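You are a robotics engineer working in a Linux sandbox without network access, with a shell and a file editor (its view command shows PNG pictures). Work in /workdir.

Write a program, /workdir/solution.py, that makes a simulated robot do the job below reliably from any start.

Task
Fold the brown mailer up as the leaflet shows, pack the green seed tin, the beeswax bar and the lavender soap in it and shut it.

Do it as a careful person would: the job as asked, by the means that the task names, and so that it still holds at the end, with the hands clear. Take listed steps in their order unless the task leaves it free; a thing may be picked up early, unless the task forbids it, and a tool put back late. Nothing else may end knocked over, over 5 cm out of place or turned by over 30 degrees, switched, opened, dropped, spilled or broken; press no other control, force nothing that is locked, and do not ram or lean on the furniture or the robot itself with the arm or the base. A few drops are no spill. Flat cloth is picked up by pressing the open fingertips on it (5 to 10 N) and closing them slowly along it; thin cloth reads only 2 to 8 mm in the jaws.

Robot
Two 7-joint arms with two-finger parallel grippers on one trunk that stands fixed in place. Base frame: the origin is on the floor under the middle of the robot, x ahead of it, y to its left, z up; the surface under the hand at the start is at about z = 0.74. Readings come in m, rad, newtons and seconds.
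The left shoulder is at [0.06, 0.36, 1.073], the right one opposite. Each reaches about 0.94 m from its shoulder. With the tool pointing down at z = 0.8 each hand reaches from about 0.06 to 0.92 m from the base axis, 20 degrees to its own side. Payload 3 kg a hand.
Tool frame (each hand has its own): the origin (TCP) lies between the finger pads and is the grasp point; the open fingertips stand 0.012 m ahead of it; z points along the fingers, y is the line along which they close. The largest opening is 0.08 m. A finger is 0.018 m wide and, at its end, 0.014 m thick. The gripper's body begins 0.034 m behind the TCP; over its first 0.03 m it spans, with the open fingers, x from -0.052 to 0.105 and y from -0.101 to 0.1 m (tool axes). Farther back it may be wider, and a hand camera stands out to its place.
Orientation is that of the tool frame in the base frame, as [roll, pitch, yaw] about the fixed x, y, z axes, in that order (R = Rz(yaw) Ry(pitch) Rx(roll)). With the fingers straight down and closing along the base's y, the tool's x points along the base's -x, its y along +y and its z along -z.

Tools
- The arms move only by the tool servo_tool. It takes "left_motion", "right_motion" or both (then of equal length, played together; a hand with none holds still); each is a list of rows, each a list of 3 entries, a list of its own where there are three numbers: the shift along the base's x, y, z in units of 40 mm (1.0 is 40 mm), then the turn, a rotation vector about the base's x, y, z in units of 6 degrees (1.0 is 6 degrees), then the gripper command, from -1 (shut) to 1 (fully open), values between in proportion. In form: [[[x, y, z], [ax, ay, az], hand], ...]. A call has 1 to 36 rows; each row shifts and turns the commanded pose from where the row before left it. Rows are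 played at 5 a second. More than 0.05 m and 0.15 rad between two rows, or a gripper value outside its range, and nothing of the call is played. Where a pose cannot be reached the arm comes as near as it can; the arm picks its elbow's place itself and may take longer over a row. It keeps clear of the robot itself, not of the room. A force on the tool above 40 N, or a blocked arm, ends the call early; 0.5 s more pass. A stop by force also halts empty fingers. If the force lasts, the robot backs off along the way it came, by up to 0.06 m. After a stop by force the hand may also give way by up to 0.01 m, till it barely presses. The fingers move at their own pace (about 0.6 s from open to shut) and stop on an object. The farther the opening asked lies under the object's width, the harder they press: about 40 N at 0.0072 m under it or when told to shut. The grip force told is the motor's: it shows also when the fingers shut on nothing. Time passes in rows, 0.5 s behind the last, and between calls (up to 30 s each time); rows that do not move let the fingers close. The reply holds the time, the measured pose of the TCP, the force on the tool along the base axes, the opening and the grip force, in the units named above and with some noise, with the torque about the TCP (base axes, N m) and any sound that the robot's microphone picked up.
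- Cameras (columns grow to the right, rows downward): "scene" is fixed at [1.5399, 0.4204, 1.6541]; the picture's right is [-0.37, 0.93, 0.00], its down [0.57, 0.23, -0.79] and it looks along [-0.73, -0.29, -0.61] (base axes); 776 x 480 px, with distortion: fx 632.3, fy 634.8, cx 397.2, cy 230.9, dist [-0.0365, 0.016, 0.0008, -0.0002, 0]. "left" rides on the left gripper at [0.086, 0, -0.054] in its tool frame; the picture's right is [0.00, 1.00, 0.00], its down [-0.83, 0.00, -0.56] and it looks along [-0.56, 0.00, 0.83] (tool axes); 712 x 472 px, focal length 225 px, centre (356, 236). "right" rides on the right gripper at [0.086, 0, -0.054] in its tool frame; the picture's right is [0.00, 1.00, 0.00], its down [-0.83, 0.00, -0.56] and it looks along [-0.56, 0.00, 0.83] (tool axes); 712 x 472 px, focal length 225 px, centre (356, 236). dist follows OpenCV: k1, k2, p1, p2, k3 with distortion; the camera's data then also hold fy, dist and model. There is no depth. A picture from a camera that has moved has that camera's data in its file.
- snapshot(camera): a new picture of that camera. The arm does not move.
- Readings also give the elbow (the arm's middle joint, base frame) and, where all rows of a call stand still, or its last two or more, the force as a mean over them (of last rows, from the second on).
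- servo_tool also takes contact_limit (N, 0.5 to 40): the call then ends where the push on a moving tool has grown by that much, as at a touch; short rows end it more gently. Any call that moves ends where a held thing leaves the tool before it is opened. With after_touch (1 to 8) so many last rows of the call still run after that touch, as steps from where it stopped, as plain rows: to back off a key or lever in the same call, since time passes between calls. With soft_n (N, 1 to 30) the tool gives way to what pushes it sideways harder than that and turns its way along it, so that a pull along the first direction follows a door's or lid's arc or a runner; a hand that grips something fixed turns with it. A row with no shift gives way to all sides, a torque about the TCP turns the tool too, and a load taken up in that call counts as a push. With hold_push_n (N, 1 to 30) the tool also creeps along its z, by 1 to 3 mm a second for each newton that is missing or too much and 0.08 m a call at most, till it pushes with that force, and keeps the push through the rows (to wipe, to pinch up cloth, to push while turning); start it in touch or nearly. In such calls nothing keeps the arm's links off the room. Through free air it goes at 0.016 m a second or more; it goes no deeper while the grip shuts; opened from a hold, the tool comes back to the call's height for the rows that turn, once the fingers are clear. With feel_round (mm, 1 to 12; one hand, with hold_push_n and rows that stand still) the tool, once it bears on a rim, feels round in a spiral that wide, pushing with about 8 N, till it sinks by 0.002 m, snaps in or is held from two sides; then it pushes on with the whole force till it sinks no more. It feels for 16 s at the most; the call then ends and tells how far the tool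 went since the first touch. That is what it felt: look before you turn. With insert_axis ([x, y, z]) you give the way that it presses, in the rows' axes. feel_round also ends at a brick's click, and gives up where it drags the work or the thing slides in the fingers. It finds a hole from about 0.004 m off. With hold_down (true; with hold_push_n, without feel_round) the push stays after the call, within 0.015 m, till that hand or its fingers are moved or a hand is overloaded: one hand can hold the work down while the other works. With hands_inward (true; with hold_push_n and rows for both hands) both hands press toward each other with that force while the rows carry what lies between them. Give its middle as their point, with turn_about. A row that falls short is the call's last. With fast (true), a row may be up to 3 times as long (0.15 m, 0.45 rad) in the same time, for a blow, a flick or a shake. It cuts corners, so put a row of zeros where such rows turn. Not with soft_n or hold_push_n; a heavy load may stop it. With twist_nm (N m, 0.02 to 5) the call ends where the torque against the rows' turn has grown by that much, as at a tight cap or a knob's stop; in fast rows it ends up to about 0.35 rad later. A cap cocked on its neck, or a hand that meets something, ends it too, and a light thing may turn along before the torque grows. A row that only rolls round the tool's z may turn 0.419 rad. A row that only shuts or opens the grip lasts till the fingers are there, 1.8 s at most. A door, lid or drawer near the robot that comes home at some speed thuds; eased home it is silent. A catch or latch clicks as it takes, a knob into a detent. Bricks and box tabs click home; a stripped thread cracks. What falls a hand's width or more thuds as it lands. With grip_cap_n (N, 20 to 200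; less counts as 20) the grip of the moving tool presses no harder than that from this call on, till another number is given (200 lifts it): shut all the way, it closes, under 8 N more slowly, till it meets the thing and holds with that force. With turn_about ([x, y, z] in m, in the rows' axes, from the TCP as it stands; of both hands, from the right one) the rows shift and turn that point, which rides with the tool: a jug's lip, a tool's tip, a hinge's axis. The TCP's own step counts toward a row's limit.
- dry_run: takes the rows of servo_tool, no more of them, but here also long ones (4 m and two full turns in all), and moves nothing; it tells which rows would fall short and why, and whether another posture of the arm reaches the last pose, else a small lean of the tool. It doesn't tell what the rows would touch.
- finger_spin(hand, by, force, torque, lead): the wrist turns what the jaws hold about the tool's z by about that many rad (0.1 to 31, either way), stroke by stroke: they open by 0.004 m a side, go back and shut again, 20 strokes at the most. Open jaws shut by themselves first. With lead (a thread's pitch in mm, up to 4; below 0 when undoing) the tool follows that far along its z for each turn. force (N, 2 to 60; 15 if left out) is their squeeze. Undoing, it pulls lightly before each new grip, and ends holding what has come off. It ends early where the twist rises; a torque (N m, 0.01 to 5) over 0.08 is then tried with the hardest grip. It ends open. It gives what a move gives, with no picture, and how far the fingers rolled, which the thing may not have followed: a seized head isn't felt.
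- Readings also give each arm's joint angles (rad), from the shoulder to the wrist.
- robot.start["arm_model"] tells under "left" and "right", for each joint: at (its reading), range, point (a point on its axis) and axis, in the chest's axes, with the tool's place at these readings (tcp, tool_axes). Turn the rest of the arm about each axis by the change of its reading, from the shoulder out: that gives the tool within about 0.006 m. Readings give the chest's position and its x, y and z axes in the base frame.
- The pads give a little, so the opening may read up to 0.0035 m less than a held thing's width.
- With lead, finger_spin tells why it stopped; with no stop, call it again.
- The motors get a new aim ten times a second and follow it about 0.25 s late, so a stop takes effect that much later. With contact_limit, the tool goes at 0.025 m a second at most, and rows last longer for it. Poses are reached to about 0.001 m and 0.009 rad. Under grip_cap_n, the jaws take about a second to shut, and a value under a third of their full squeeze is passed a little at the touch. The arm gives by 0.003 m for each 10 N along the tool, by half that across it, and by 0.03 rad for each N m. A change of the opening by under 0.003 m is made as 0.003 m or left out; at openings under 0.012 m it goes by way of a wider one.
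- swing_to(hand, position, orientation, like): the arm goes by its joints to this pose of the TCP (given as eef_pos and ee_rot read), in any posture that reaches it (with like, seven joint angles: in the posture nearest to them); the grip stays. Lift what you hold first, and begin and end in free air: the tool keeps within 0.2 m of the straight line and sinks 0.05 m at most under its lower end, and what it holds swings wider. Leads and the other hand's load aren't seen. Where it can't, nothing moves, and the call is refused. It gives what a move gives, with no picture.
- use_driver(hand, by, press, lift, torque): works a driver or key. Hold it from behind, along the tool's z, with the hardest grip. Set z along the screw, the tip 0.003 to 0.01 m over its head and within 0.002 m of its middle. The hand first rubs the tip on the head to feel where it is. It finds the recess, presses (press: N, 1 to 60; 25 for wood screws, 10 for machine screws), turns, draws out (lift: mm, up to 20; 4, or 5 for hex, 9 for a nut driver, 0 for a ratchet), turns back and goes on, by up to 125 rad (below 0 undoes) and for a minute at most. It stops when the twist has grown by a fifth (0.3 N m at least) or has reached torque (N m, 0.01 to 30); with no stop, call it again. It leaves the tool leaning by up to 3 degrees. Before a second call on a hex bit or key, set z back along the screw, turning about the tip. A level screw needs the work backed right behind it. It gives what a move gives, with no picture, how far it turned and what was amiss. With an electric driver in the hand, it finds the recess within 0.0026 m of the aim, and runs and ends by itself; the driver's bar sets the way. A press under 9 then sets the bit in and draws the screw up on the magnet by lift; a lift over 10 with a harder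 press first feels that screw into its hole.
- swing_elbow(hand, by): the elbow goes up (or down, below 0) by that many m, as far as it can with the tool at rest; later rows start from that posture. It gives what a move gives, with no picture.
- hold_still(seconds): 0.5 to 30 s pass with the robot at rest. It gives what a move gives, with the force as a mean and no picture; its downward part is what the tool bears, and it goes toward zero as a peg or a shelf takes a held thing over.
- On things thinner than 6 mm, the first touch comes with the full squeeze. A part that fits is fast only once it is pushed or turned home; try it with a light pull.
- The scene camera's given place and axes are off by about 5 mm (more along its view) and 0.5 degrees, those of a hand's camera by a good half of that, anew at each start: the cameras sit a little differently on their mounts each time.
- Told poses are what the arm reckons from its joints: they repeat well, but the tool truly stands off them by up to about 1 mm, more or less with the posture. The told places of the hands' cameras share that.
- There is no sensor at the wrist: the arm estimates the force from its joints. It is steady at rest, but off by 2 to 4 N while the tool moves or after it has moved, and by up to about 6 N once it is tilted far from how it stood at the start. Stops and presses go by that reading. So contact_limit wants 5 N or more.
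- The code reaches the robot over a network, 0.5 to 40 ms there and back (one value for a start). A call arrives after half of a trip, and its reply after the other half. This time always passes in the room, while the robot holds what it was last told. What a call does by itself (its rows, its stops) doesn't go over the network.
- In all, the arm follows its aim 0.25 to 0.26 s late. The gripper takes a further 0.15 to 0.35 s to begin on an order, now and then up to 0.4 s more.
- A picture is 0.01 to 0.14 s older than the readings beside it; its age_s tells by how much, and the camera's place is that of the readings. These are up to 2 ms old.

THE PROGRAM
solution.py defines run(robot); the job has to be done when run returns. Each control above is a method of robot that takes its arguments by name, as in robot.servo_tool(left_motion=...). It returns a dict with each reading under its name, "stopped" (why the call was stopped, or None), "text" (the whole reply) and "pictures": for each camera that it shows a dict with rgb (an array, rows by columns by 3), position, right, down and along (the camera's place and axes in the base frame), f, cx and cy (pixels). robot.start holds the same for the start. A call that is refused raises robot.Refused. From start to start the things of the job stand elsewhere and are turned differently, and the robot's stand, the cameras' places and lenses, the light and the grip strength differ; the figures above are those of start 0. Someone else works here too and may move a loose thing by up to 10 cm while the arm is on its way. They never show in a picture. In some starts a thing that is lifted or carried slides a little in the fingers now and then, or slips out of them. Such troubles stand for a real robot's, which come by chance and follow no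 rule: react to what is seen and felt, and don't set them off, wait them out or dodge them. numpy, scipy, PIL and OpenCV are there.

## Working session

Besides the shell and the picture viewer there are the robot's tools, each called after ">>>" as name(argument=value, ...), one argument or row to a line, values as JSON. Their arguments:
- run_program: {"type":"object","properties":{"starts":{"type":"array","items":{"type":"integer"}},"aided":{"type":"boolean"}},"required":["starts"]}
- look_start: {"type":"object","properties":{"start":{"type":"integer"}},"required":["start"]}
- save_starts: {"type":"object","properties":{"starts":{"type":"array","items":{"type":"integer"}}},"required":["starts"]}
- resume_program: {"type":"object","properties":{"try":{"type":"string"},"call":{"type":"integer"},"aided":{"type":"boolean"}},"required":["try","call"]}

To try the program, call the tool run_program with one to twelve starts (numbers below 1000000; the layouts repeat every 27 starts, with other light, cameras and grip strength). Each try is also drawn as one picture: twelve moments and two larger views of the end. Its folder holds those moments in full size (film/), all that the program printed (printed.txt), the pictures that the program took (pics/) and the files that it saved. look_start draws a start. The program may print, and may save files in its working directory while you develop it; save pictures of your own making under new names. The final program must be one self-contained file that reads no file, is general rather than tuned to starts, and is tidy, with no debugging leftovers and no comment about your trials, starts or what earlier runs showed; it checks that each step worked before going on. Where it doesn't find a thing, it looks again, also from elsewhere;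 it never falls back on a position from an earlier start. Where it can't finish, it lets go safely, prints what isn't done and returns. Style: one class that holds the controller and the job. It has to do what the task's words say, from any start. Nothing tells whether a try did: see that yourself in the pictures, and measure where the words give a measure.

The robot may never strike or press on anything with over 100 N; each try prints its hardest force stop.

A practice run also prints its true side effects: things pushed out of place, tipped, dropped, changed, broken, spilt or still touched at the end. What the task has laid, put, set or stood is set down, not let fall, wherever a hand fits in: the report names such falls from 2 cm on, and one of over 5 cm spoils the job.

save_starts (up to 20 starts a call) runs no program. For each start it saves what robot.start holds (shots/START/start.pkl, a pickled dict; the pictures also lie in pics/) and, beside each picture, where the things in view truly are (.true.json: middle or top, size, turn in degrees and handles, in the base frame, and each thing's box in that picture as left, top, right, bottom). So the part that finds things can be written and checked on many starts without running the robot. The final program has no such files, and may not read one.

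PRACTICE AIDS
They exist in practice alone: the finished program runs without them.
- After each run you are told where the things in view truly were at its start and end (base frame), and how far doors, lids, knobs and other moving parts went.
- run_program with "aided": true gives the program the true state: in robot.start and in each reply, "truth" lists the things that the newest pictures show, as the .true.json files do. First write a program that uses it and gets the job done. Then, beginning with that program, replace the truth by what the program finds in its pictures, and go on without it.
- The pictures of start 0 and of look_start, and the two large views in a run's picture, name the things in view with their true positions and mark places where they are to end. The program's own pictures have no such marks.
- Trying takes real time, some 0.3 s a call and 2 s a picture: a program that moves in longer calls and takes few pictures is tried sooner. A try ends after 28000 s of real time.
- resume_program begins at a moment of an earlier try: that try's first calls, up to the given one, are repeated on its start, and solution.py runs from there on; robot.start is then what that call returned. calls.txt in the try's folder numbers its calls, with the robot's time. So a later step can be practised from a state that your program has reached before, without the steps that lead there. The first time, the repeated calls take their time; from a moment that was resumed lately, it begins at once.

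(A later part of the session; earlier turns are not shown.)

```bash
cd /workdir && cat src/e_goods.py
```

```text
    # ------------------------------------------------------------------ choosing where to work

    def station(self, poses, outline, yaw, near, but=(), stay=0):
        """The place and turn of the mailer, close to these, at which the hands can take their poses.

        The poses (by hand) and the outline, which has to stay clear, are given about the mailer.
        """
        steps = np.arange(-240, 241, 12)
        places = near + np.array([(x, y, 0) for x in steps for y in steps])
        places = places[self.at(self.support, places) > 45]
        options = []
        for turned in yaw + np.array([0, -10, 10, -20, 20]):
            spin = turn(z=turned)
            fit = np.minimum(self.room(places[:, None] + np.array(outline) @ spin.T, but).min(1) / 20, 1)
            for hand, way in poses.items():
                for tip, axes, *gap in way:
                    tips, axes = places + spin @ tip, spin @ axes
                    fit = np.min([fit, self.spare_reach(hand, tips, axes) / 25, self.hand_room(tips, axes, *gap, but=but) / 16,
                                  self.at(self.support, tips) / 25 + (tip[2] > 7)], 0)
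            score = 100 * fit + self.at(self.support, places).clip(0, 120) / 2.5
            score -= np.linalg.norm((places - near) * (2, 1, 0), axis=1) / 8 + abs(turned - yaw) / 1.5
            score += stay * (turned == yaw) * (places == near).all(1)
            options.append((score.max(), places[score.argmax()], turned))
        return max(options, key=lambda option: option[0])[1:]

    # ------------------------------------------------------------------ the goods

    def grips(self, name, leans):
        """Ways to take one of the goods, the likeliest first: hand, world pose and the width in the jaws."""
        centre, yaw = self.goods[name]
        size = GOODS[name][0]
        card = self.card_points()
        card = np.c_[card, np.zeros(len(card))][card[:, 2] > 8]
        options = []
        for quarter, lean, skew, inset in itertools.product(range(4), leans, (0, -12, 12, -24, 24), (0, 9, 16)):
            width, span = size[1 - quarter % 2], size[quarter % 2]
            gap = min(80, width + 22 + abs(skew) / 2)
            if lean > 0 and (quarter % 2 or skew or inset) or quarter % 2 and (abs(skew) > 12 or inset > span / 2 - 7):
                continue
            spin = turn(z=yaw + 90 * quarter)
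            axes = spin @ turn(z=skew) @ down(0, 0, lean)
            tip = centre + spin @ (-inset, 0, 6.4 + 4.5 * sin(abs(lean))) + 5 * axes[:, 2] * (1, 1, 0)
            room = min(self.hand_room(tip, axes, gap, but=[name]), self.apart(self.hand_at(tip, axes, gap), card).min() if len(card) else 99)
            cost = 0.3 * abs(lean) + 0.6 * abs(skew) + inset + 8 * (quarter % 2) + 3 * max(0, 12 - room)
            for hand in HANDS:
                spare = self.spare_reach(hand, tip, axes)
                across = max(0, -SIDE[hand] * centre[1]) / 20
                options.append((cost + across + max(0, 25 - spare) ** 2 / 12, hand, (tip, axes, gap), width))
        return sorted(options, key=lambda option: option[0])

    def pick(self, name, leans, then=()):
        """Take one of the goods with a hand that can then take these poses. Returns it, and its pose about the good."""
        later = {hand: self.effort(hand, then) if then else 0 for hand in HANDS}
        for _ in range(5):
            options = [(cost + (later[hand] + self.effort(hand, [raised(pose, 70), pose])) / 3, hand, pose, width)
                       for cost, hand, pose, width in self.grips(name, leans)[:6]]
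            _, hand, (tip, axes, gap), width = min(options, key=lambda option: option[0])
            centre, yaw = self.goods[name]
            hold = (tip - centre) @ turn(z=yaw), turn(z=-yaw) @ axes, gap

            def pose():
                centre, yaw = self.goods[name]
                return centre + turn(z=yaw) @ hold[0], turn(z=yaw) @ hold[1], gap

            self.park(OTHER[hand], wide=True)
            self.travel(hand, raised(pose(), 70), pose())
            if self.look_at_good(name, hand) > 25:
                continue
            self.go(hand, raised(pose(), 24), step=15)
            if self.look_at_good(name, hand) < 6 and not self.go(hand, pose(), step=6, contact_limit=8) \
                    and self.look_at_good(name, hand) < 6:
                self.grip(hand, 0, 20)
                self.shift(hand, 12 * UP, step=6)
                if abs(self.opening(hand) - width + 1) < 4.5:
                    self.held = name
                    return hand, hold
                self.shift(hand, -12 * UP, step=6, contact_limit=6)
                self.grip(hand, gap)
            self.shift(hand, 70 * UP, step=15)
            self.look_at_good(name, hand)
        raise RuntimeError(f"could not take hold of the {name}")

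    def still_held(self, hand, stop):
        """Check after a move that the jaws have not lost what they carry."""
        if self.opening(hand) < 25:
            raise RuntimeError(f"the {self.held} slipped out of the jaws")
        if stop:
            raise RuntimeError(stop)

    def set_down(self, hand):
        """Lower what a hand holds till it rests, let it go and rise."""
        tip, axes = self.aim[hand]
        self.go(hand, (np.array([*tip[:2], 4 + 4.5 * np.hypot(*axes[:2, 2])]), axes), step=4, contact_limit=6)
        self.grip(hand, self.opening(hand) + 16)
        self.shift(hand, 60 * UP, step=15)

    def in_the_way(self):
        return [name for name, (centre, _) in self.goods.items() if self.at(self.siding, centre) < 30 or self.grips(name, (5,))[0][0] > 45]

    def clear_table(self):
        """Move the goods out of the way of the work; one that lies far off is drawn nearer first, if that helps."""
        for _ in range(2 * len(GOODS)):
            if not self.in_the_way():
                return
            name = min(self.in_the_way(), key=lambda name: np.linalg.norm(self.goods[name][0]))
            hand, hold = self.pick(name, (0, -15, -28, -36, -42))
            options = []
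            for rank, spot in enumerate(self.spots(hand, stretched=hold[1][2, 2] > -cos(10))):
                options += [(cost + 6 * rank, *more) for cost, *more in self.carries(hand, hold, spot)]
                if min(option[0] for option in options) < 40:
                    break
            cost, way, place = min(options, key=lambda option: option[0])
            if self.follow(hand, self.joints(hand), way[::2], self.surroundings(hand))[0] > cost + 10:
                self.still_held(hand, self.go(hand, way[0], step=15))
                self.travel(hand, *way[::2])
            self.still_held(hand, self.go(hand, *way[:-1], raised(way[-1], 10), step=25))
            self.set_down(hand)
            self.goods[name], self.held = place, None
            self.look_at_good(name, hand)

    def spots(self, hand, stretched):
        """Free places for what a hand holds, the best first: beside the work and then, for a stretched arm, on the way there."""
        others = [np.linalg.norm(PLANE - centre, axis=2) - 84 for name, (centre, _) in self.goods.items() if name != self.held]
        reach, away = np.linalg.norm(GRID - SHOULDER[hand][:2], axis=2), np.linalg.norm(PLANE - self.work_place[0], axis=2)
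        free = np.min([self.support - 38, self.room(PLANE, GOODS) - 90, *others], 0)
        beside = np.min([free, self.siding - 40, reach - 320, 740 - reach, 420 - away], 0).clip(None, 4) - (reach + 2 * away) / 300
        nearer = np.minimum(free, 620 - reach).clip(None, 4) - np.linalg.norm(PLANE - self.goods[self.held][0], axis=2) / 100
        for score in [beside] * 4 + [nearer] * 2 * stretched:
            spot = PLANE[np.unravel_index(score.argmax(), score.shape)]
            yield spot + 3 * self.at(self.footprint(), spot) * UP
            score[np.linalg.norm(PLANE - spot, axis=2) < 60] = -np.inf

    def carries(self, hand, hold, spot):
        """Ways to carry what a hand holds low over the table to a spot: cost, poses, and how it then lies."""
        centre, yaw = self.goods[self.held]
        bend = (self.work_place[0] - (centre + spot) / 2) * (np.linalg.norm(spot - centre) > 250)
        for by in sorted(range(-180, 181, 30), key=abs):
            way = []
            for t, rise in [(t, 36) for t in np.linspace(0, 1, 10)] + [(1, 0)]:
                spin = turn(z=yaw + by * np.clip(2 * t - 0.2, 0, 1))
                way.append((centre + (spot - centre) * t + 2 * t * (1 - t) * bend + spin @ hold[0] + rise * UP, spin @ hold[1]))
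            room = min(self.hand_room(tip, axes, hold[2] - 10) for tip, axes in way[1:])
            cost = abs(by) / 15 + (1000 - room if room < 8 else self.posture(hand, way[::2])[0])
            yield cost, way, (spot, yaw + by)
            if cost < 15:
                return

    def pack(self, name):
        """Put one of the goods in the mailer, unless it lies there; from then on it is part of it."""
        def inside():
            return (np.abs(self.local(self.goods[name][0])[:2]) < (64, 30)).all()

        if not inside():
            self.put_in(name)
        if inside():
            del self.goods[name]

    def put_in(self, name):
        """Set one of the goods down in the mailer and slide it to its place, clear of the next one."""
        side, release, rest = PLACES[name]
        width = GOODS[name][0][1]
        axes = down(-90, -5)
        over, low = (np.array([release, -4.0, 100]), axes), (np.array([release, 1, 17 if side else 22.5]), axes)
        hand, _ = self.pick(name, (5,), [self.world(raised(over, 50)), self.world(low)])
        self.still_held(hand, self.shift(hand, 70 * UP, step=20))
        self.come(hand, (np.array([release, -45.0, 105]), axes), over, low)
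        self.look()
        self.still_held(hand, self.work(hand, over, raised(low, 20), step=15))
        self.work(hand, low, step=5, contact_limit=8)
        self.grip(hand, width + 7)
        self.work(hand, raised(low, 15), step=5)
        if side:
            start, end = (release - side * (width / 2 + 22), rest - side * (width / 2 + 12))
            self.work(hand, (np.array([start, 1, 32]), axes), step=10)
            self.grip(hand, 0)
            self.work(hand, *[(np.array([x, 1, 17]), axes) for x in (start, end, end - side * 8)], step=5)
        self.work(hand, (np.array([0, -4, 70]), axes), (np.array([0, -4, 120]), axes), step=20)
        self.goods[name], self.held = (self.centre + turn(z=self.yaw) @ (rest, 0, 3), self.yaw + 90), None
        self.look_at_good(name, hand)
        self.shift(hand, turn(z=self.yaw) @ (0, -30, 30))
```

```bash
cd /workdir && cat src/a_head.py src/b_core.py
```

```text
"""Fold a roll-end mailer from its flat blank, pack three goods in it and shut it.

Lengths are in mm and angles in degrees. World points use the base's x and y, with z counted from the
table. Mailer points lie about the middle of its floor: x along the creases of the front and back
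walls, y toward the lid. A pose is the place of the fingertips, the tool's axes and, if given, the
opening of the jaws.
"""
import contextlib
import itertools
import re
from functools import partial

import cv2
import numpy as np
from scipy.linalg import block_diag
from scipy.optimize import least_squares
from scipy.spatial.transform import Rotation

HANDS = ("left", "right")
OTHER = {"left": "right", "right": "left"}
SIDE = {"left": 1, "right": -1}
TABLE = 740.0
TIP = 12.6
UP = np.array([0.0, 0.0, 1.0])

# The arms: modified Denavit-Hartenberg rows, the sense of each reading, and where they stand.
LINKS = ((0, 0, 0), (0, 0, -90), (0, 316, 90), (82.5, 0, 90), (-82.5, 384, -90), (0, 0, 90), (88, 0, 90))
SENSE = {"left": np.array([-1, 1, -1, -1, -1, -1, -1]), "right": np.array([1, 1, 1, -1, 1, -1, 1])}
SHOULDER = {"left": np.array([60, 360, 1073 - TABLE]), "right": np.array([60, -360, 1073 - TABLE])}
WRIST = 207 + TIP
STIFFNESS = 2.6  # newtons for each mm by which a hand is held off its aim
ARM = 17  # of an arm's spheres, so many cover its links and the rest its hand

# The leaflet's width, depth and height, and the height reckoned for anything else in the way.
LEAFLET = (420, 153, 265)
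CLUTTER = 130

# The goods' length, width and height; which chroma differs from the table's, by how much, and from what height up.
GOODS = {
    "green seed tin": ((61, 43, 17), 0, -0.24, 10),
    "lavender soap": ((62, 40, 18), 1, -0.27, 0),
    "beeswax bar": ((66, 34, 17), 1, 0.27, 0),
}

# In the order of packing: the side of the mailer, and the x at which each is let go and comes to rest.
PLACES = {"lavender soap": (-1, -30, -47.5), "green seed tin": (1, 30, 46), "beeswax bar": (0, -1.5, -1.5)}

CW, C0, W0, ST, PW, DW, OUT = 6, 0.12, 0.7, 0.8, 2, 0.3, 0.5
BASE, UN, PR, RR, IT, LOST = 0.3, 3, 0.05, 3, 12, 40

# The point about which the flat blank needs least room to turn.
PIVOT = np.array([0.0, 37.0, 3.0])

# Outlines that have to stay clear: with all flaps out, with the side flaps out, and of the finished box.
BOX = [(x, y, z) for x in (-96, 0, 96) for y, z in ((-55, 0), (55, 0), (125, 200))]
FLAPS = BOX + [(x, y, 0) for x in (-217, -150, 150, 217) for y in (-50, 0, 50)]
BLANK = FLAPS + [(x, y, 0) for x in (-135, -70, 0, 70, 135) for y in (-109, 120, 190, 260)]

# The orthophoto of the table: its cell size and the world place of every cell.
CELL = 4.0
GRID = np.stack(np.meshgrid(np.arange(100, 1150, CELL), np.arange(-650, 850, CELL), indexing="ij"), -1)
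PLANE = np.dstack([GRID, np.zeros(GRID.shape[:2])])


def sin(degrees):
    return np.sin(np.radians(degrees))


def cos(degrees):
    return np.cos(np.radians(degrees))


def wrap(degrees):
    return (degrees + 180) % 360 - 180


def bearing(vector):
    return np.degrees(np.arctan2(vector[1], vector[0]))


def turn(x=0.0, y=0.0, z=0.0):
    """The matrix of a rotation vector."""
    return cv2.Rodrigues(np.radians([x, y, z], dtype=float))[0]


def turn_between(start, end):
    """The rotation vector that takes one set of axes to another."""
    return Rotation.from_matrix(end @ start.T).as_rotvec(degrees=True)


def down(camera, lean_y=0.0, lean_x=0.0):
    """Tool axes with the fingers down, the camera toward a bearing and the wrist leaning to +y and +x."""
    c, s = cos(camera), sin(camera)
    return turn(y=lean_x) @ turn(x=-lean_y) @ np.array([[c, s, 0], [s, -c, 0], [0, 0, -1.0]])


def raised(pose, height):
    return (pose[0] + height * UP, *pose[1:])


def sides_of(outline):
    """The sides of a convex outline: start, way along, way out and length."""
    corners = np.c_[outline, np.zeros(len(outline))]
    for start, end in zip(corners, np.roll(corners, -1, 0)):
        length = np.linalg.norm(end - start)
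        out = np.cross(end - start, UP) / length
        yield start, (end - start) / length, out * np.sign(out @ (start - corners.mean(0))), length


def rim_of(outline):
    """Points along both faces of a panel's rim, points a millimetre farther along, and points just beside the rim."""
    rim = []
    for (start, along, out, length), face in itertools.product(sides_of(outline), (0, 3)):
        count = int(length / 18) + 1
        for point in start + np.outer(np.arange(count) + 0.5, along) * length / count:
            rim.append((point + face * UP, point + face * UP + along, point + np.clip(face, 0.1, 2.9) * UP + 0.8 * out))
    return np.swapaxes(rim, 0, 1)


def cut_panels():
    """The blank's panels, parents first: name -> (parent, point on the crease, way out of it, outline)."""
    def across(half):
        return half + [(-x, y) for x, y in half[::-1]]

    def along(half):
        return half + [(x, -y) for x, y in half[::-1]]

    panels = {
        "floor": (None, None, None, across([(93.3, -51.5), (93.3, 51.5)])),
        "front": ("floor", (0, -51.5), (0, -1), across([(90, -51.5), (90, -108.7)])),
        "back": ("floor", (0, 51.5), (0, 1), across([(90, 51.5), (90, 109.5)])),
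        "lid": ("back", (0, 109.5), (0, 1), across([(82, 109.5), (82, 209.1)])),
        "tuck": ("lid", (0, 209.1), (0, 1), across([(81, 209.1), (81, 235), (74, 252), (58, 260.5)])),
    }
    ear = [(90, 54.2), (133, 54.2), (137, 58.2), (137, 90.8), (112, 104.9), (90, 106.5)]
    wing = [(82, 112.5), (90, 114), (98, 117), (106, 123), (114, 131), (123, 143), (130.5, 155), (130.5, 187), (82, 202)]
    for side in (1, -1):
        for name, parent, outline in (
                ("front ear", "front", [(x, -y) for x, y in ear]),
                ("back ear", "back", ear),
                ("outer", "floor", along([(93.3, 52.7), (151.3, 52.7)])),
                ("top", ("outer", side), along([(151.3, 48.5), (158.2, 48.5)])),
                ("inner", ("top", side), along([(158.2, 48.5), (214.6, 45.6)])),
                ("wing", "lid", wing)):
            outline = [(side * x, y) for x, y in outline]
            panels[name, side] = (parent, (outline[0][0], 0), (side, 0), outline)
    return panels


PANELS = cut_panels()
CREASES = list(PANELS)[1:]
RIMS = {name: rim_of(panel[3]) for name, panel in PANELS.items()}
BOUNDS = {name: np.array([(*out[:2], out @ start) for start, _, out, _ in sides_of(panel[3])]) for name, panel in PANELS.items()}


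class MailerJob:
    def __init__(self, robot):
        self.robot = robot
        self.reply = robot.start
        self.limits = np.array(robot.start["arm_model"]["left"]["range"]).T
        self.aim = {hand: self.pose(hand) for hand in HANDS}
        self.gap = {hand: self.opening(hand) for hand in HANDS}
        self.mounts = {camera: np.zeros(6) for camera in ("scene",) + HANDS}
        self.wood = {camera: np.zeros(3) for camera in self.mounts}
        self.state = np.zeros(3 + len(CREASES))
        self.goods = {}
        self.locked = set()
        self.held = self.pressing = self.work_place = self.certainty = None
        self.leaflet = self.support = self.bare = self.siding = None
        self.clutter = np.full(GRID.shape[:2], np.inf)

    # ------------------------------------------------------------------ readings

    def pose(self, hand):
        axes = Rotation.from_euler("xyz", self.reply[hand + "_ee_rot"]).as_matrix()
        return np.array(self.reply[hand + "_eef_pos"]) * 1000 - TABLE * UP + TIP * axes[:, 2], axes

    def joints(self, hand):
        return np.array(self.reply[hand + "_joint angles"])

    def opening(self, hand):
        return self.reply[hand + "_finger_gap"] * 1000

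    @property
    def centre(self):
        return np.array([*self.state[:2], 0.0])

    @property
    def yaw(self):
        return self.state[2]

    def angle(self, crease):
        return self.state[3 + CREASES.index(crease)]

    def expect(self, angles):
        for crease, angle in angles.items():
            self.state[3 + CREASES.index(crease)] = angle

    def world(self, pose):
        """A pose given about the mailer, in the world."""
        spin = turn(z=self.yaw)
        return (self.centre + spin @ pose[0], spin @ pose[1], *pose[2:])

    def local(self, point):
        return (point - self.centre) @ turn(z=self.yaw)

    def footprint(self, shift=0):
        return self.stencil([panel[3] for panel in PANELS.values()], self.centre + shift, self.yaw)

    def folded(self):
        """For each panel, the turn and shift that take it from the flat blank to its place in the world."""
        places = {"floor": (turn(z=self.yaw), self.centre)}
        for crease, angle in zip(CREASES, self.state[3:]):
            parent, point, way, _ = PANELS[crease]
            spin, shift = places[parent]
            fold, point = turn(way[1] * angle, -way[0] * angle), np.array([*point, 1.5])
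            places[crease] = spin @ fold, shift + spin @ (point - fold @ point)
        return places

    def rims(self):
        return np.hstack([RIMS[name] @ spin.T + shift for name, (spin, shift) in self.folded().items()])

    def card_points(self):
        """World points along the rims of all panels."""
        return np.vstack([RIMS[name][0, RIMS[name][0, :, 2] > 0] @ spin.T + shift for name, (spin, shift) in self.folded().items()])

    # ------------------------------------------------------------------ the arms' shape

    @staticmethod
    def chain(hand, joints):
        """The frames of the seven links and of the fingertips."""
        frame = np.eye(4)
        frame[:3, 3] = SHOULDER[hand]
        frames = []
        for (a, d, twist), angle in zip(LINKS, SENSE[hand] * joints + (0, 0, 0, 0, 0, np.pi, 0)):
            c, s, ct, st = np.cos(angle), np.sin(angle), 1 - abs(twist) / 90, twist / 90
            frame = frame @ [[c, -s, 0, a], [s * ct, c * ct, -st, -st * d], [s * st, c * st, ct, ct * d], [0, 0, 0, 1]]
            frames.append(frame)
        return np.array(frames + [frame @ [[-1, 0, 0, 0], [0, -1, 0, 0], [0, 0, 1, WRIST], [0, 0, 0, 1]]])

    @staticmethod
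    def hand_spheres(gap=0.0):
        """Spheres (x, y, z, radius) about the fingertips that cover fingers, gripper, camera and wrist."""
        body = [(0, y, z, 22) for y in np.linspace(-80, 80, 7) for z in (-68, -100)]
        fingers = [(0, side * (gap / 2 + radius * 0.85), z, radius)
                   for side in (-1, 1) for z, radius in ((-8, 8), (-21, 10), (-36, 13))]
        camera = [(95, 0, -80, 21), (60, 0, -98, 12), (-42, -8, -62, 11), (-42, 8, -62, 11), (-42, 0, -82, 13)]
        return np.array(body + fingers + camera + [(0, 0, z, 45) for z in (-150, -190, -230, -265)])

    def hand_at(self, tip, axes, gap=0.0):
        balls = self.hand_spheres(gap)
        return np.c_[tip + balls[:, :3] @ axes.T, balls[:, 3]]

    def spheres(self, hand, joints, gap=0.0):
        """World spheres that cover a whole arm; the left arm is the right one's mirror image."""
        side = 1 if hand == "right" else -1
        frames = self.chain(hand, joints)
        links = {
            2: [(0, 0, z, 62) for z in (-220, -165, -110, -50)],
            3: [(0, 0, z, 62) for z in (-60, 0, 60)],
            4: [(0, 0, z, 60) for z in (-310, -260, -210)] + [(0, side * 78, z, 35) for z in (-200, -150, -100, -50)]
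               + [(0, side * 75, 0, 52)],
            5: [(0, 0, 0, 52), (45, 20, 0, 52)],
            7: self.hand_spheres(gap),
        }
        return np.vstack([np.c_[np.array(balls)[:, :3] @ frames[link, :3, :3].T + frames[link, :3, 3], np.array(balls)[:, 3]]
                          for link, balls in links.items()])

    def solve(self, hand, pose, joints, rounds=40):
        """Joints that reach a pose by least steps, as the robot's own controller takes them, and the miss."""
        for _ in range(rounds):
            frames = self.chain(hand, joints)
            tip = frames[7, :3, 3]
            error = np.r_[pose[0] - tip, 3.5 * turn_between(frames[7, :3, :3], pose[1])]
            miss = np.linalg.norm(error)
            if miss < 0.5:
                break
            axes = frames[:7, :3, 2] * SENSE[hand][:, None]
            rates = np.c_[np.cross(axes, tip - frames[:7, :3, 3]), 200 * axes].T
            step = rates.T @ np.linalg.solve(rates @ rates.T + 100 * np.eye(6), error * min(1, 80 / miss))
            joints = np.clip(joints + step, *self.limits)
        return joints, miss

    @staticmethod
    def spare_reach(hand, tips, axes):
        """How much farther from the shoulder the wrist could be with the fingertips at these places."""
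        wrist = tips - WRIST * axes[:, 2] - SHOULDER[hand]
        along = wrist @ axes[:, 2]
        across = np.linalg.norm(wrist - along[..., None] * axes[:, 2], axis=-1)
        return 719 - np.hypot(along, across - 88)

    def room(self, points, but=()):
        """How far world points are from the leaflet, the clutter and the loose goods."""
        room = np.maximum(self.at(self.clutter, points), points[..., 2] - CLUTTER)
        if self.leaflet:
            width, depth, height = LEAFLET
            x, y, z = np.moveaxis((points - self.leaflet[0]) @ turn(z=self.leaflet[1]), -1, 0)
            face = (z * depth - y * height) / np.hypot(depth, height)
            room = np.minimum(room, np.max([np.abs(x) - width / 2, face, z - height, y - depth - 50], 0))
        for name, (centre, yaw) in self.goods.items():
            if name not in (*but, self.held):
                beyond = np.abs((points - centre) @ turn(z=yaw)) - np.multiply(GOODS[name][0], (0.5, 0.5, 1))
                room = np.minimum(room, np.linalg.norm(beyond.clip(0), axis=-1))
        return room

    def hand_room(self, tips, axes, gap=0.0, but=()):
        """The room round a hand with its fingertips at each of these places."""
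        balls = self.hand_spheres(gap)
        return (self.room(np.asarray(tips)[..., None, :] + balls[:, :3] @ axes.T, but) - balls[:, 3]).min(-1)

    @staticmethod
    def apart(these, those):
        """For each of these spheres, its distance from the nearest of those."""
        return (np.linalg.norm(these[:, None, :3] - those[:, :3], axis=2) - those[:, 3]).min(1) - these[:, 3]

    def fixtures(self, hand):
        """Spheres over both shoulders' columns, the other shoulder and the mailer."""
        columns = [(*SHOULDER[side][:2], z, 70) for side in HANDS for z in (20, 100, 180)] + [(*SHOULDER[OTHER[hand]], 90)]
        card = self.card_points()
        return np.vstack([columns, np.c_[card, np.full(len(card), 4)]])

    def surroundings(self, hand):
        other = OTHER[hand]
        return np.vstack([self.spheres(other, self.joints(other), self.gap[other]), self.fixtures(hand)])

    def clearances(self, balls, around):
        """For each sphere of an arm beyond its shoulder, the distance from anything else."""
        return np.min([self.apart(balls, around), np.minimum(self.room(balls[:, :3]), balls[:, 2]) - balls[:, 3]], 0)[2:]

    @staticmethod
    def narrow(room):
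        return max(0, 50 - room) ** 2 / 10

    def follow(self, hand, joints, way, around):
        """What it costs to servo through poses from these joints, and the arm's spheres at each of them."""
        miss, free, inward, shapes = 0.0, np.inf, 0.0, []
        for pose in way:
            joints, error = self.solve(hand, pose, joints, 15)
            miss, free, inward = max(miss, error), min(free, np.abs(joints - self.limits).min()), max(inward, -joints[2])
            shapes.append(self.spheres(hand, joints, self.gap[hand]))
        room = min(self.clearances(balls[:ARM], around).min() for balls in shapes)
        return 30 * miss + max(0, 28 - 100 * free) ** 2 / 8 + 80 * inward ** 2 + self.narrow(room), np.array(shapes)

    def postures(self, hand, way, around):
        """Postures in which to begin a way, the plainest first: cost, joints and the spheres along the way."""
        heading = np.radians(bearing(way[0][0] - SHOULDER[hand])) * SENSE[hand][0]
        for wrist, swivel in itertools.product((0, 2, -2), (0, 0.7, -0.7, 1.4)):
            seed = np.array([heading - 0.8 * swivel, 0.3 + 0.4 * abs(swivel), swivel, 1.9, wrist, 0.9, 0])
            seed[6] = np.radians(bearing(way[0][1][:, 0] @ self.chain(hand, seed)[7, :3, :3])) * SENSE[hand][6]
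            seed[6] = np.clip((seed[6] - self.limits[:, 6].mean() + np.pi) % (2 * np.pi) - np.pi + self.limits[:, 6].mean(), *self.limits[:, 6])
            joints, _ = self.solve(hand, way[0], seed)
            cost, shapes = self.follow(hand, joints, way, around)
            cost += 8 * abs(swivel) + 3 * abs(wrist) + np.abs(joints - self.joints(hand)).max()
            yield cost, joints, shapes

    def effort(self, hand, way):
        """The cost of a way in its best posture, with the other arm out of the way."""
        return min(option[0] for option in self.postures(hand, way, self.fixtures(hand)))

    def posture(self, hand, way, partner=()):
        """The cost and the joints of the best posture for a way that leaves room for the other hand's coming one."""
        other = OTHER[hand]
        partners = list(self.postures(other, partner, self.fixtures(other))) if partner else []
        options = []
        for cost, joints, mine in self.postures(hand, way, self.fixtures(hand) if partner else self.surroundings(hand)):
            cost += min([more + self.narrow(min(self.apart(np.vstack(these[:, :ARM]), np.vstack(those)).min()
                                                for these, those in ((mine, theirs), (theirs, mine))))
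                         for more, _, theirs in partners], default=0)
            options.append((cost, joints))
            if cost < 8:
                break
        return min(options, key=lambda option: option[0])

    # ------------------------------------------------------------------ moving

    def move(self, left=(), right=(), step=30.0, sweep=7.0, retries=2, **options):
        """Servo through world poses, both hands in time. Returns why the robot stopped early, if it did."""
        ways = {hand: way for hand, way in zip(HANDS, (left, right)) if len(way)}
        rows, heading = {hand: [] for hand in ways}, []
        for index in range(max(map(len, ways.values()))):
            legs = {}
            for hand, way in ways.items():
                (was, were), (tip, axes, *gap) = self.aim[hand], way[min(index, len(way) - 1)]
                legs[hand] = tip - was - TIP * (axes - were)[:, 2], turn_between(were, axes)
                self.aim[hand], self.gap[hand] = (np.array(tip, float), axes), gap[0] if gap else self.gap[hand]
            size = max(max(np.linalg.norm(shift) / step, np.linalg.norm(spin) / sweep) for shift, spin in legs.values())
            count = int(size + 0.999) or 1
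            heading += [index] * count
            for hand, (shift, spin) in legs.items():
                rows[hand] += [[(shift / count / 40).tolist(), (spin / count / 6).tolist(), min(self.gap[hand] / 40 - 1, 1)]] * count
        for first in range(0, len(heading), 36):
            self.reply = self.robot.servo_tool(**{hand + "_motion": rows[hand][first:first + 36] for hand in rows}, **options)
            stop, aims = self.reply["stopped"], dict(self.aim)
            if not stop:
                continue
            touched = "as much as was asked" in stop or "left the tool" in stop
            self.aim.update({hand: self.pose(hand) for hand in (ways if touched else HANDS)})
            if touched:
                return stop
            snagged = re.search(rf"row (\d+) \({self.pressing} hand\)", stop)
            if not snagged or not retries:
                raise RuntimeError(stop)
            if self.pressing not in ways:
                self.go(self.pressing, aims[self.pressing], step=4, retries=0)
            index = heading[min(first + int(snagged[1]), len(heading)) - 1]
            return self.move(left[index:] or left[-1:], right[index:] or right[-1:], step, sweep, retries - 1, **options)
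        for hand in ways:
            if np.linalg.norm(self.pose(hand)[0] - self.aim[hand][0]) > 16:
                raise RuntimeError(f"the {hand} hand fell short")
        return None

    def go(self, hand, *way, **options):
        return self.move(**{hand: way}, **options)

    def work(self, hand, *way, **options):
        """Servo through poses given about the mailer."""
        return self.go(hand, *map(self.world, way), **options)

    def shift(self, hand, by=(0, 0, 0), back=0.0, **options):
        """Move a hand by a world vector and back along its fingers."""
        tip, axes = self.aim[hand]
        return self.go(hand, (tip + by - back * axes[:, 2], axes), **options)

    def grip(self, hand, gap, force=200):
        self.go(hand, (*self.aim[hand], gap), grip_cap_n=force)

    def wait(self, seconds):
        self.reply = self.robot.hold_still(seconds=seconds)
        if self.reply["stopped"]:
            raise RuntimeError(self.reply["stopped"])

    def press(self, hand, force, axes=None):
        """Press the fingertips straight down on flat card, by aiming so far under it that the arm gives."""
        tip, were = self.aim[hand]
        self.pressing = hand
        for _ in range(2):
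            level = min(self.pose(hand)[0][2], 5.5)
            self.go(hand, (np.array([*tip[:2], level - force / STIFFNESS]), were if axes is None else axes), step=4, sweep=3)
        if self.pose(hand)[0][2] > 10:
            raise RuntimeError(f"the {hand} hand is not pressing on flat card")

    def lift_off(self, height):
        """Raise the hand that presses on the card."""
        tip, axes = self.aim[self.pressing]
        self.go(self.pressing, (np.array([*tip[:2], 10]), axes), (np.array([*tip[:2], 10 + height]), axes), step=12)
        self.pressing = None

    def let_go(self, hand, gap=30, back=50):
        """Open and draw back; shutting the jaws there tells whether the card has clung to a finger."""
        tip, axes = self.aim[hand]
        for _ in range(4):
            self.grip(hand, gap)
            self.go(hand, *[(tip - distance * axes[:, 2], axes) for distance in (4, 10, 18, 28, back)], step=16)
            self.grip(hand, 0, 20)
            if self.opening(hand) < 1.2:
                return
            self.go(hand, (tip, axes), step=8, contact_limit=8)
        raise RuntimeError(f"the card clings to the {hand} hand")

    def travel(self, hand, *way, partner=(), yielding=False):
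        """Swing to the first of these world poses, in the posture that suits them all, and as high as is needed.

        Where no way is free, the other hand yields if it is idle.
        """
        around = self.surroundings(hand)
        goal = self.posture(hand, way, partner)[1]

        def room_at(joints):
            return self.clearances(self.spheres(hand, joints, self.gap[hand]), around).min()

        def climb(pose, joints, height):
            rise, path, miss = max(0, height - pose[0][2]), [], 0
            for by in np.linspace(0, rise, int(rise / 40) + 1)[1:]:
                joints, miss = self.solve(hand, raised(pose, by), joints)
                path.append(joints)
            return raised(pose, rise * bool(path))[:2], joints, path, miss

        routes = []
        for heights in ((0, 0), (150, 0), (150, 150), (260, 0), (0, 260), (260, 260), (350, 350), (450, 450)):
            ends, (start, end), climbs, misses = zip(*map(climb, (self.aim[hand], way[0]), (self.joints(hand), goal), heights))
            swing = np.linspace(start, end, 14)[1:-1]
            room = min(map(room_at, itertools.chain(swing, *climbs)))
            tips, line = np.array([self.chain(hand, joints)[7, :3, 3] for joints in swing]), np.linspace(ends[0][0], ends[1][0], 20)
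            if tips[:, 2].min() < line[:, 2].min() - 35 or np.linalg.norm(tips[:, None] - line, axis=2).min(1).max() > 180:
                room = min(room, line[:, 2].min() - 50 - LEAFLET[2])  # the robot will find a way of its own
            routes.append((min(room, 25) - 5 * max(sum(misses) - 1, 0), ends, end))
            if routes[-1][0] >= 25:
                break
        for room, (start, (tip, axes)), joints in sorted(routes, key=lambda route: -route[0]):
            if room < min(0, room_at(self.joints(hand))):
                break
            if np.linalg.norm(start[0] - self.aim[hand][0]) > 1:
                self.go(hand, start, step=40)
            try:
                self.reply = self.robot.swing_to(
                    hand=hand, position=((tip - TIP * axes[:, 2] + TABLE * UP) / 1000).tolist(),
                    orientation=Rotation.from_matrix(axes).as_euler("xyz").tolist(), like=joints.tolist())
            except self.robot.Refused:
                continue
            if self.reply["stopped"]:
                raise RuntimeError(self.reply["stopped"])
            self.aim[hand] = self.pose(hand)
            if np.linalg.norm(tip - way[0][0]) > 1 or way[0][2:] not in ((), (self.gap[hand],)):
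                self.go(hand, way[0], step=40)
            return
        other = OTHER[hand]
        if yielding or self.aim[other][0][2] < 200:
            raise RuntimeError(f"no free way for the {hand} hand")
        self.travel(other, (np.array([420, 480 * SIDE[other], 400]), down(110 * SIDE[other])), yielding=True)
        self.travel(hand, *way, partner=partner, yielding=True)

    def come(self, hand, *way, partner=()):
        """Travel to the first of these poses about the mailer."""
        self.travel(hand, *map(self.world, way), partner=[self.world(pose) for pose in partner])

    def park(self, *hands, wide=False):
        """Take hands up and aside, the higher one first: with their cameras on the mailer, or out of the other's way."""
        for hand in sorted(hands, key=lambda hand: -self.aim[hand][0][2]):
            side = SIDE[hand]
            y = side * max(side * self.centre[1] + 200, 350 if wide else -np.inf)
            tip, axes = np.array([min(self.centre[0] - 60, 520), y, 315]), down(110 * side, 18 * side)
            if np.linalg.norm(tip - self.aim[hand][0]) > 40 or np.linalg.norm(turn_between(self.aim[hand][1], axes)) > 10:
                self.travel(hand, (tip, axes))
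```

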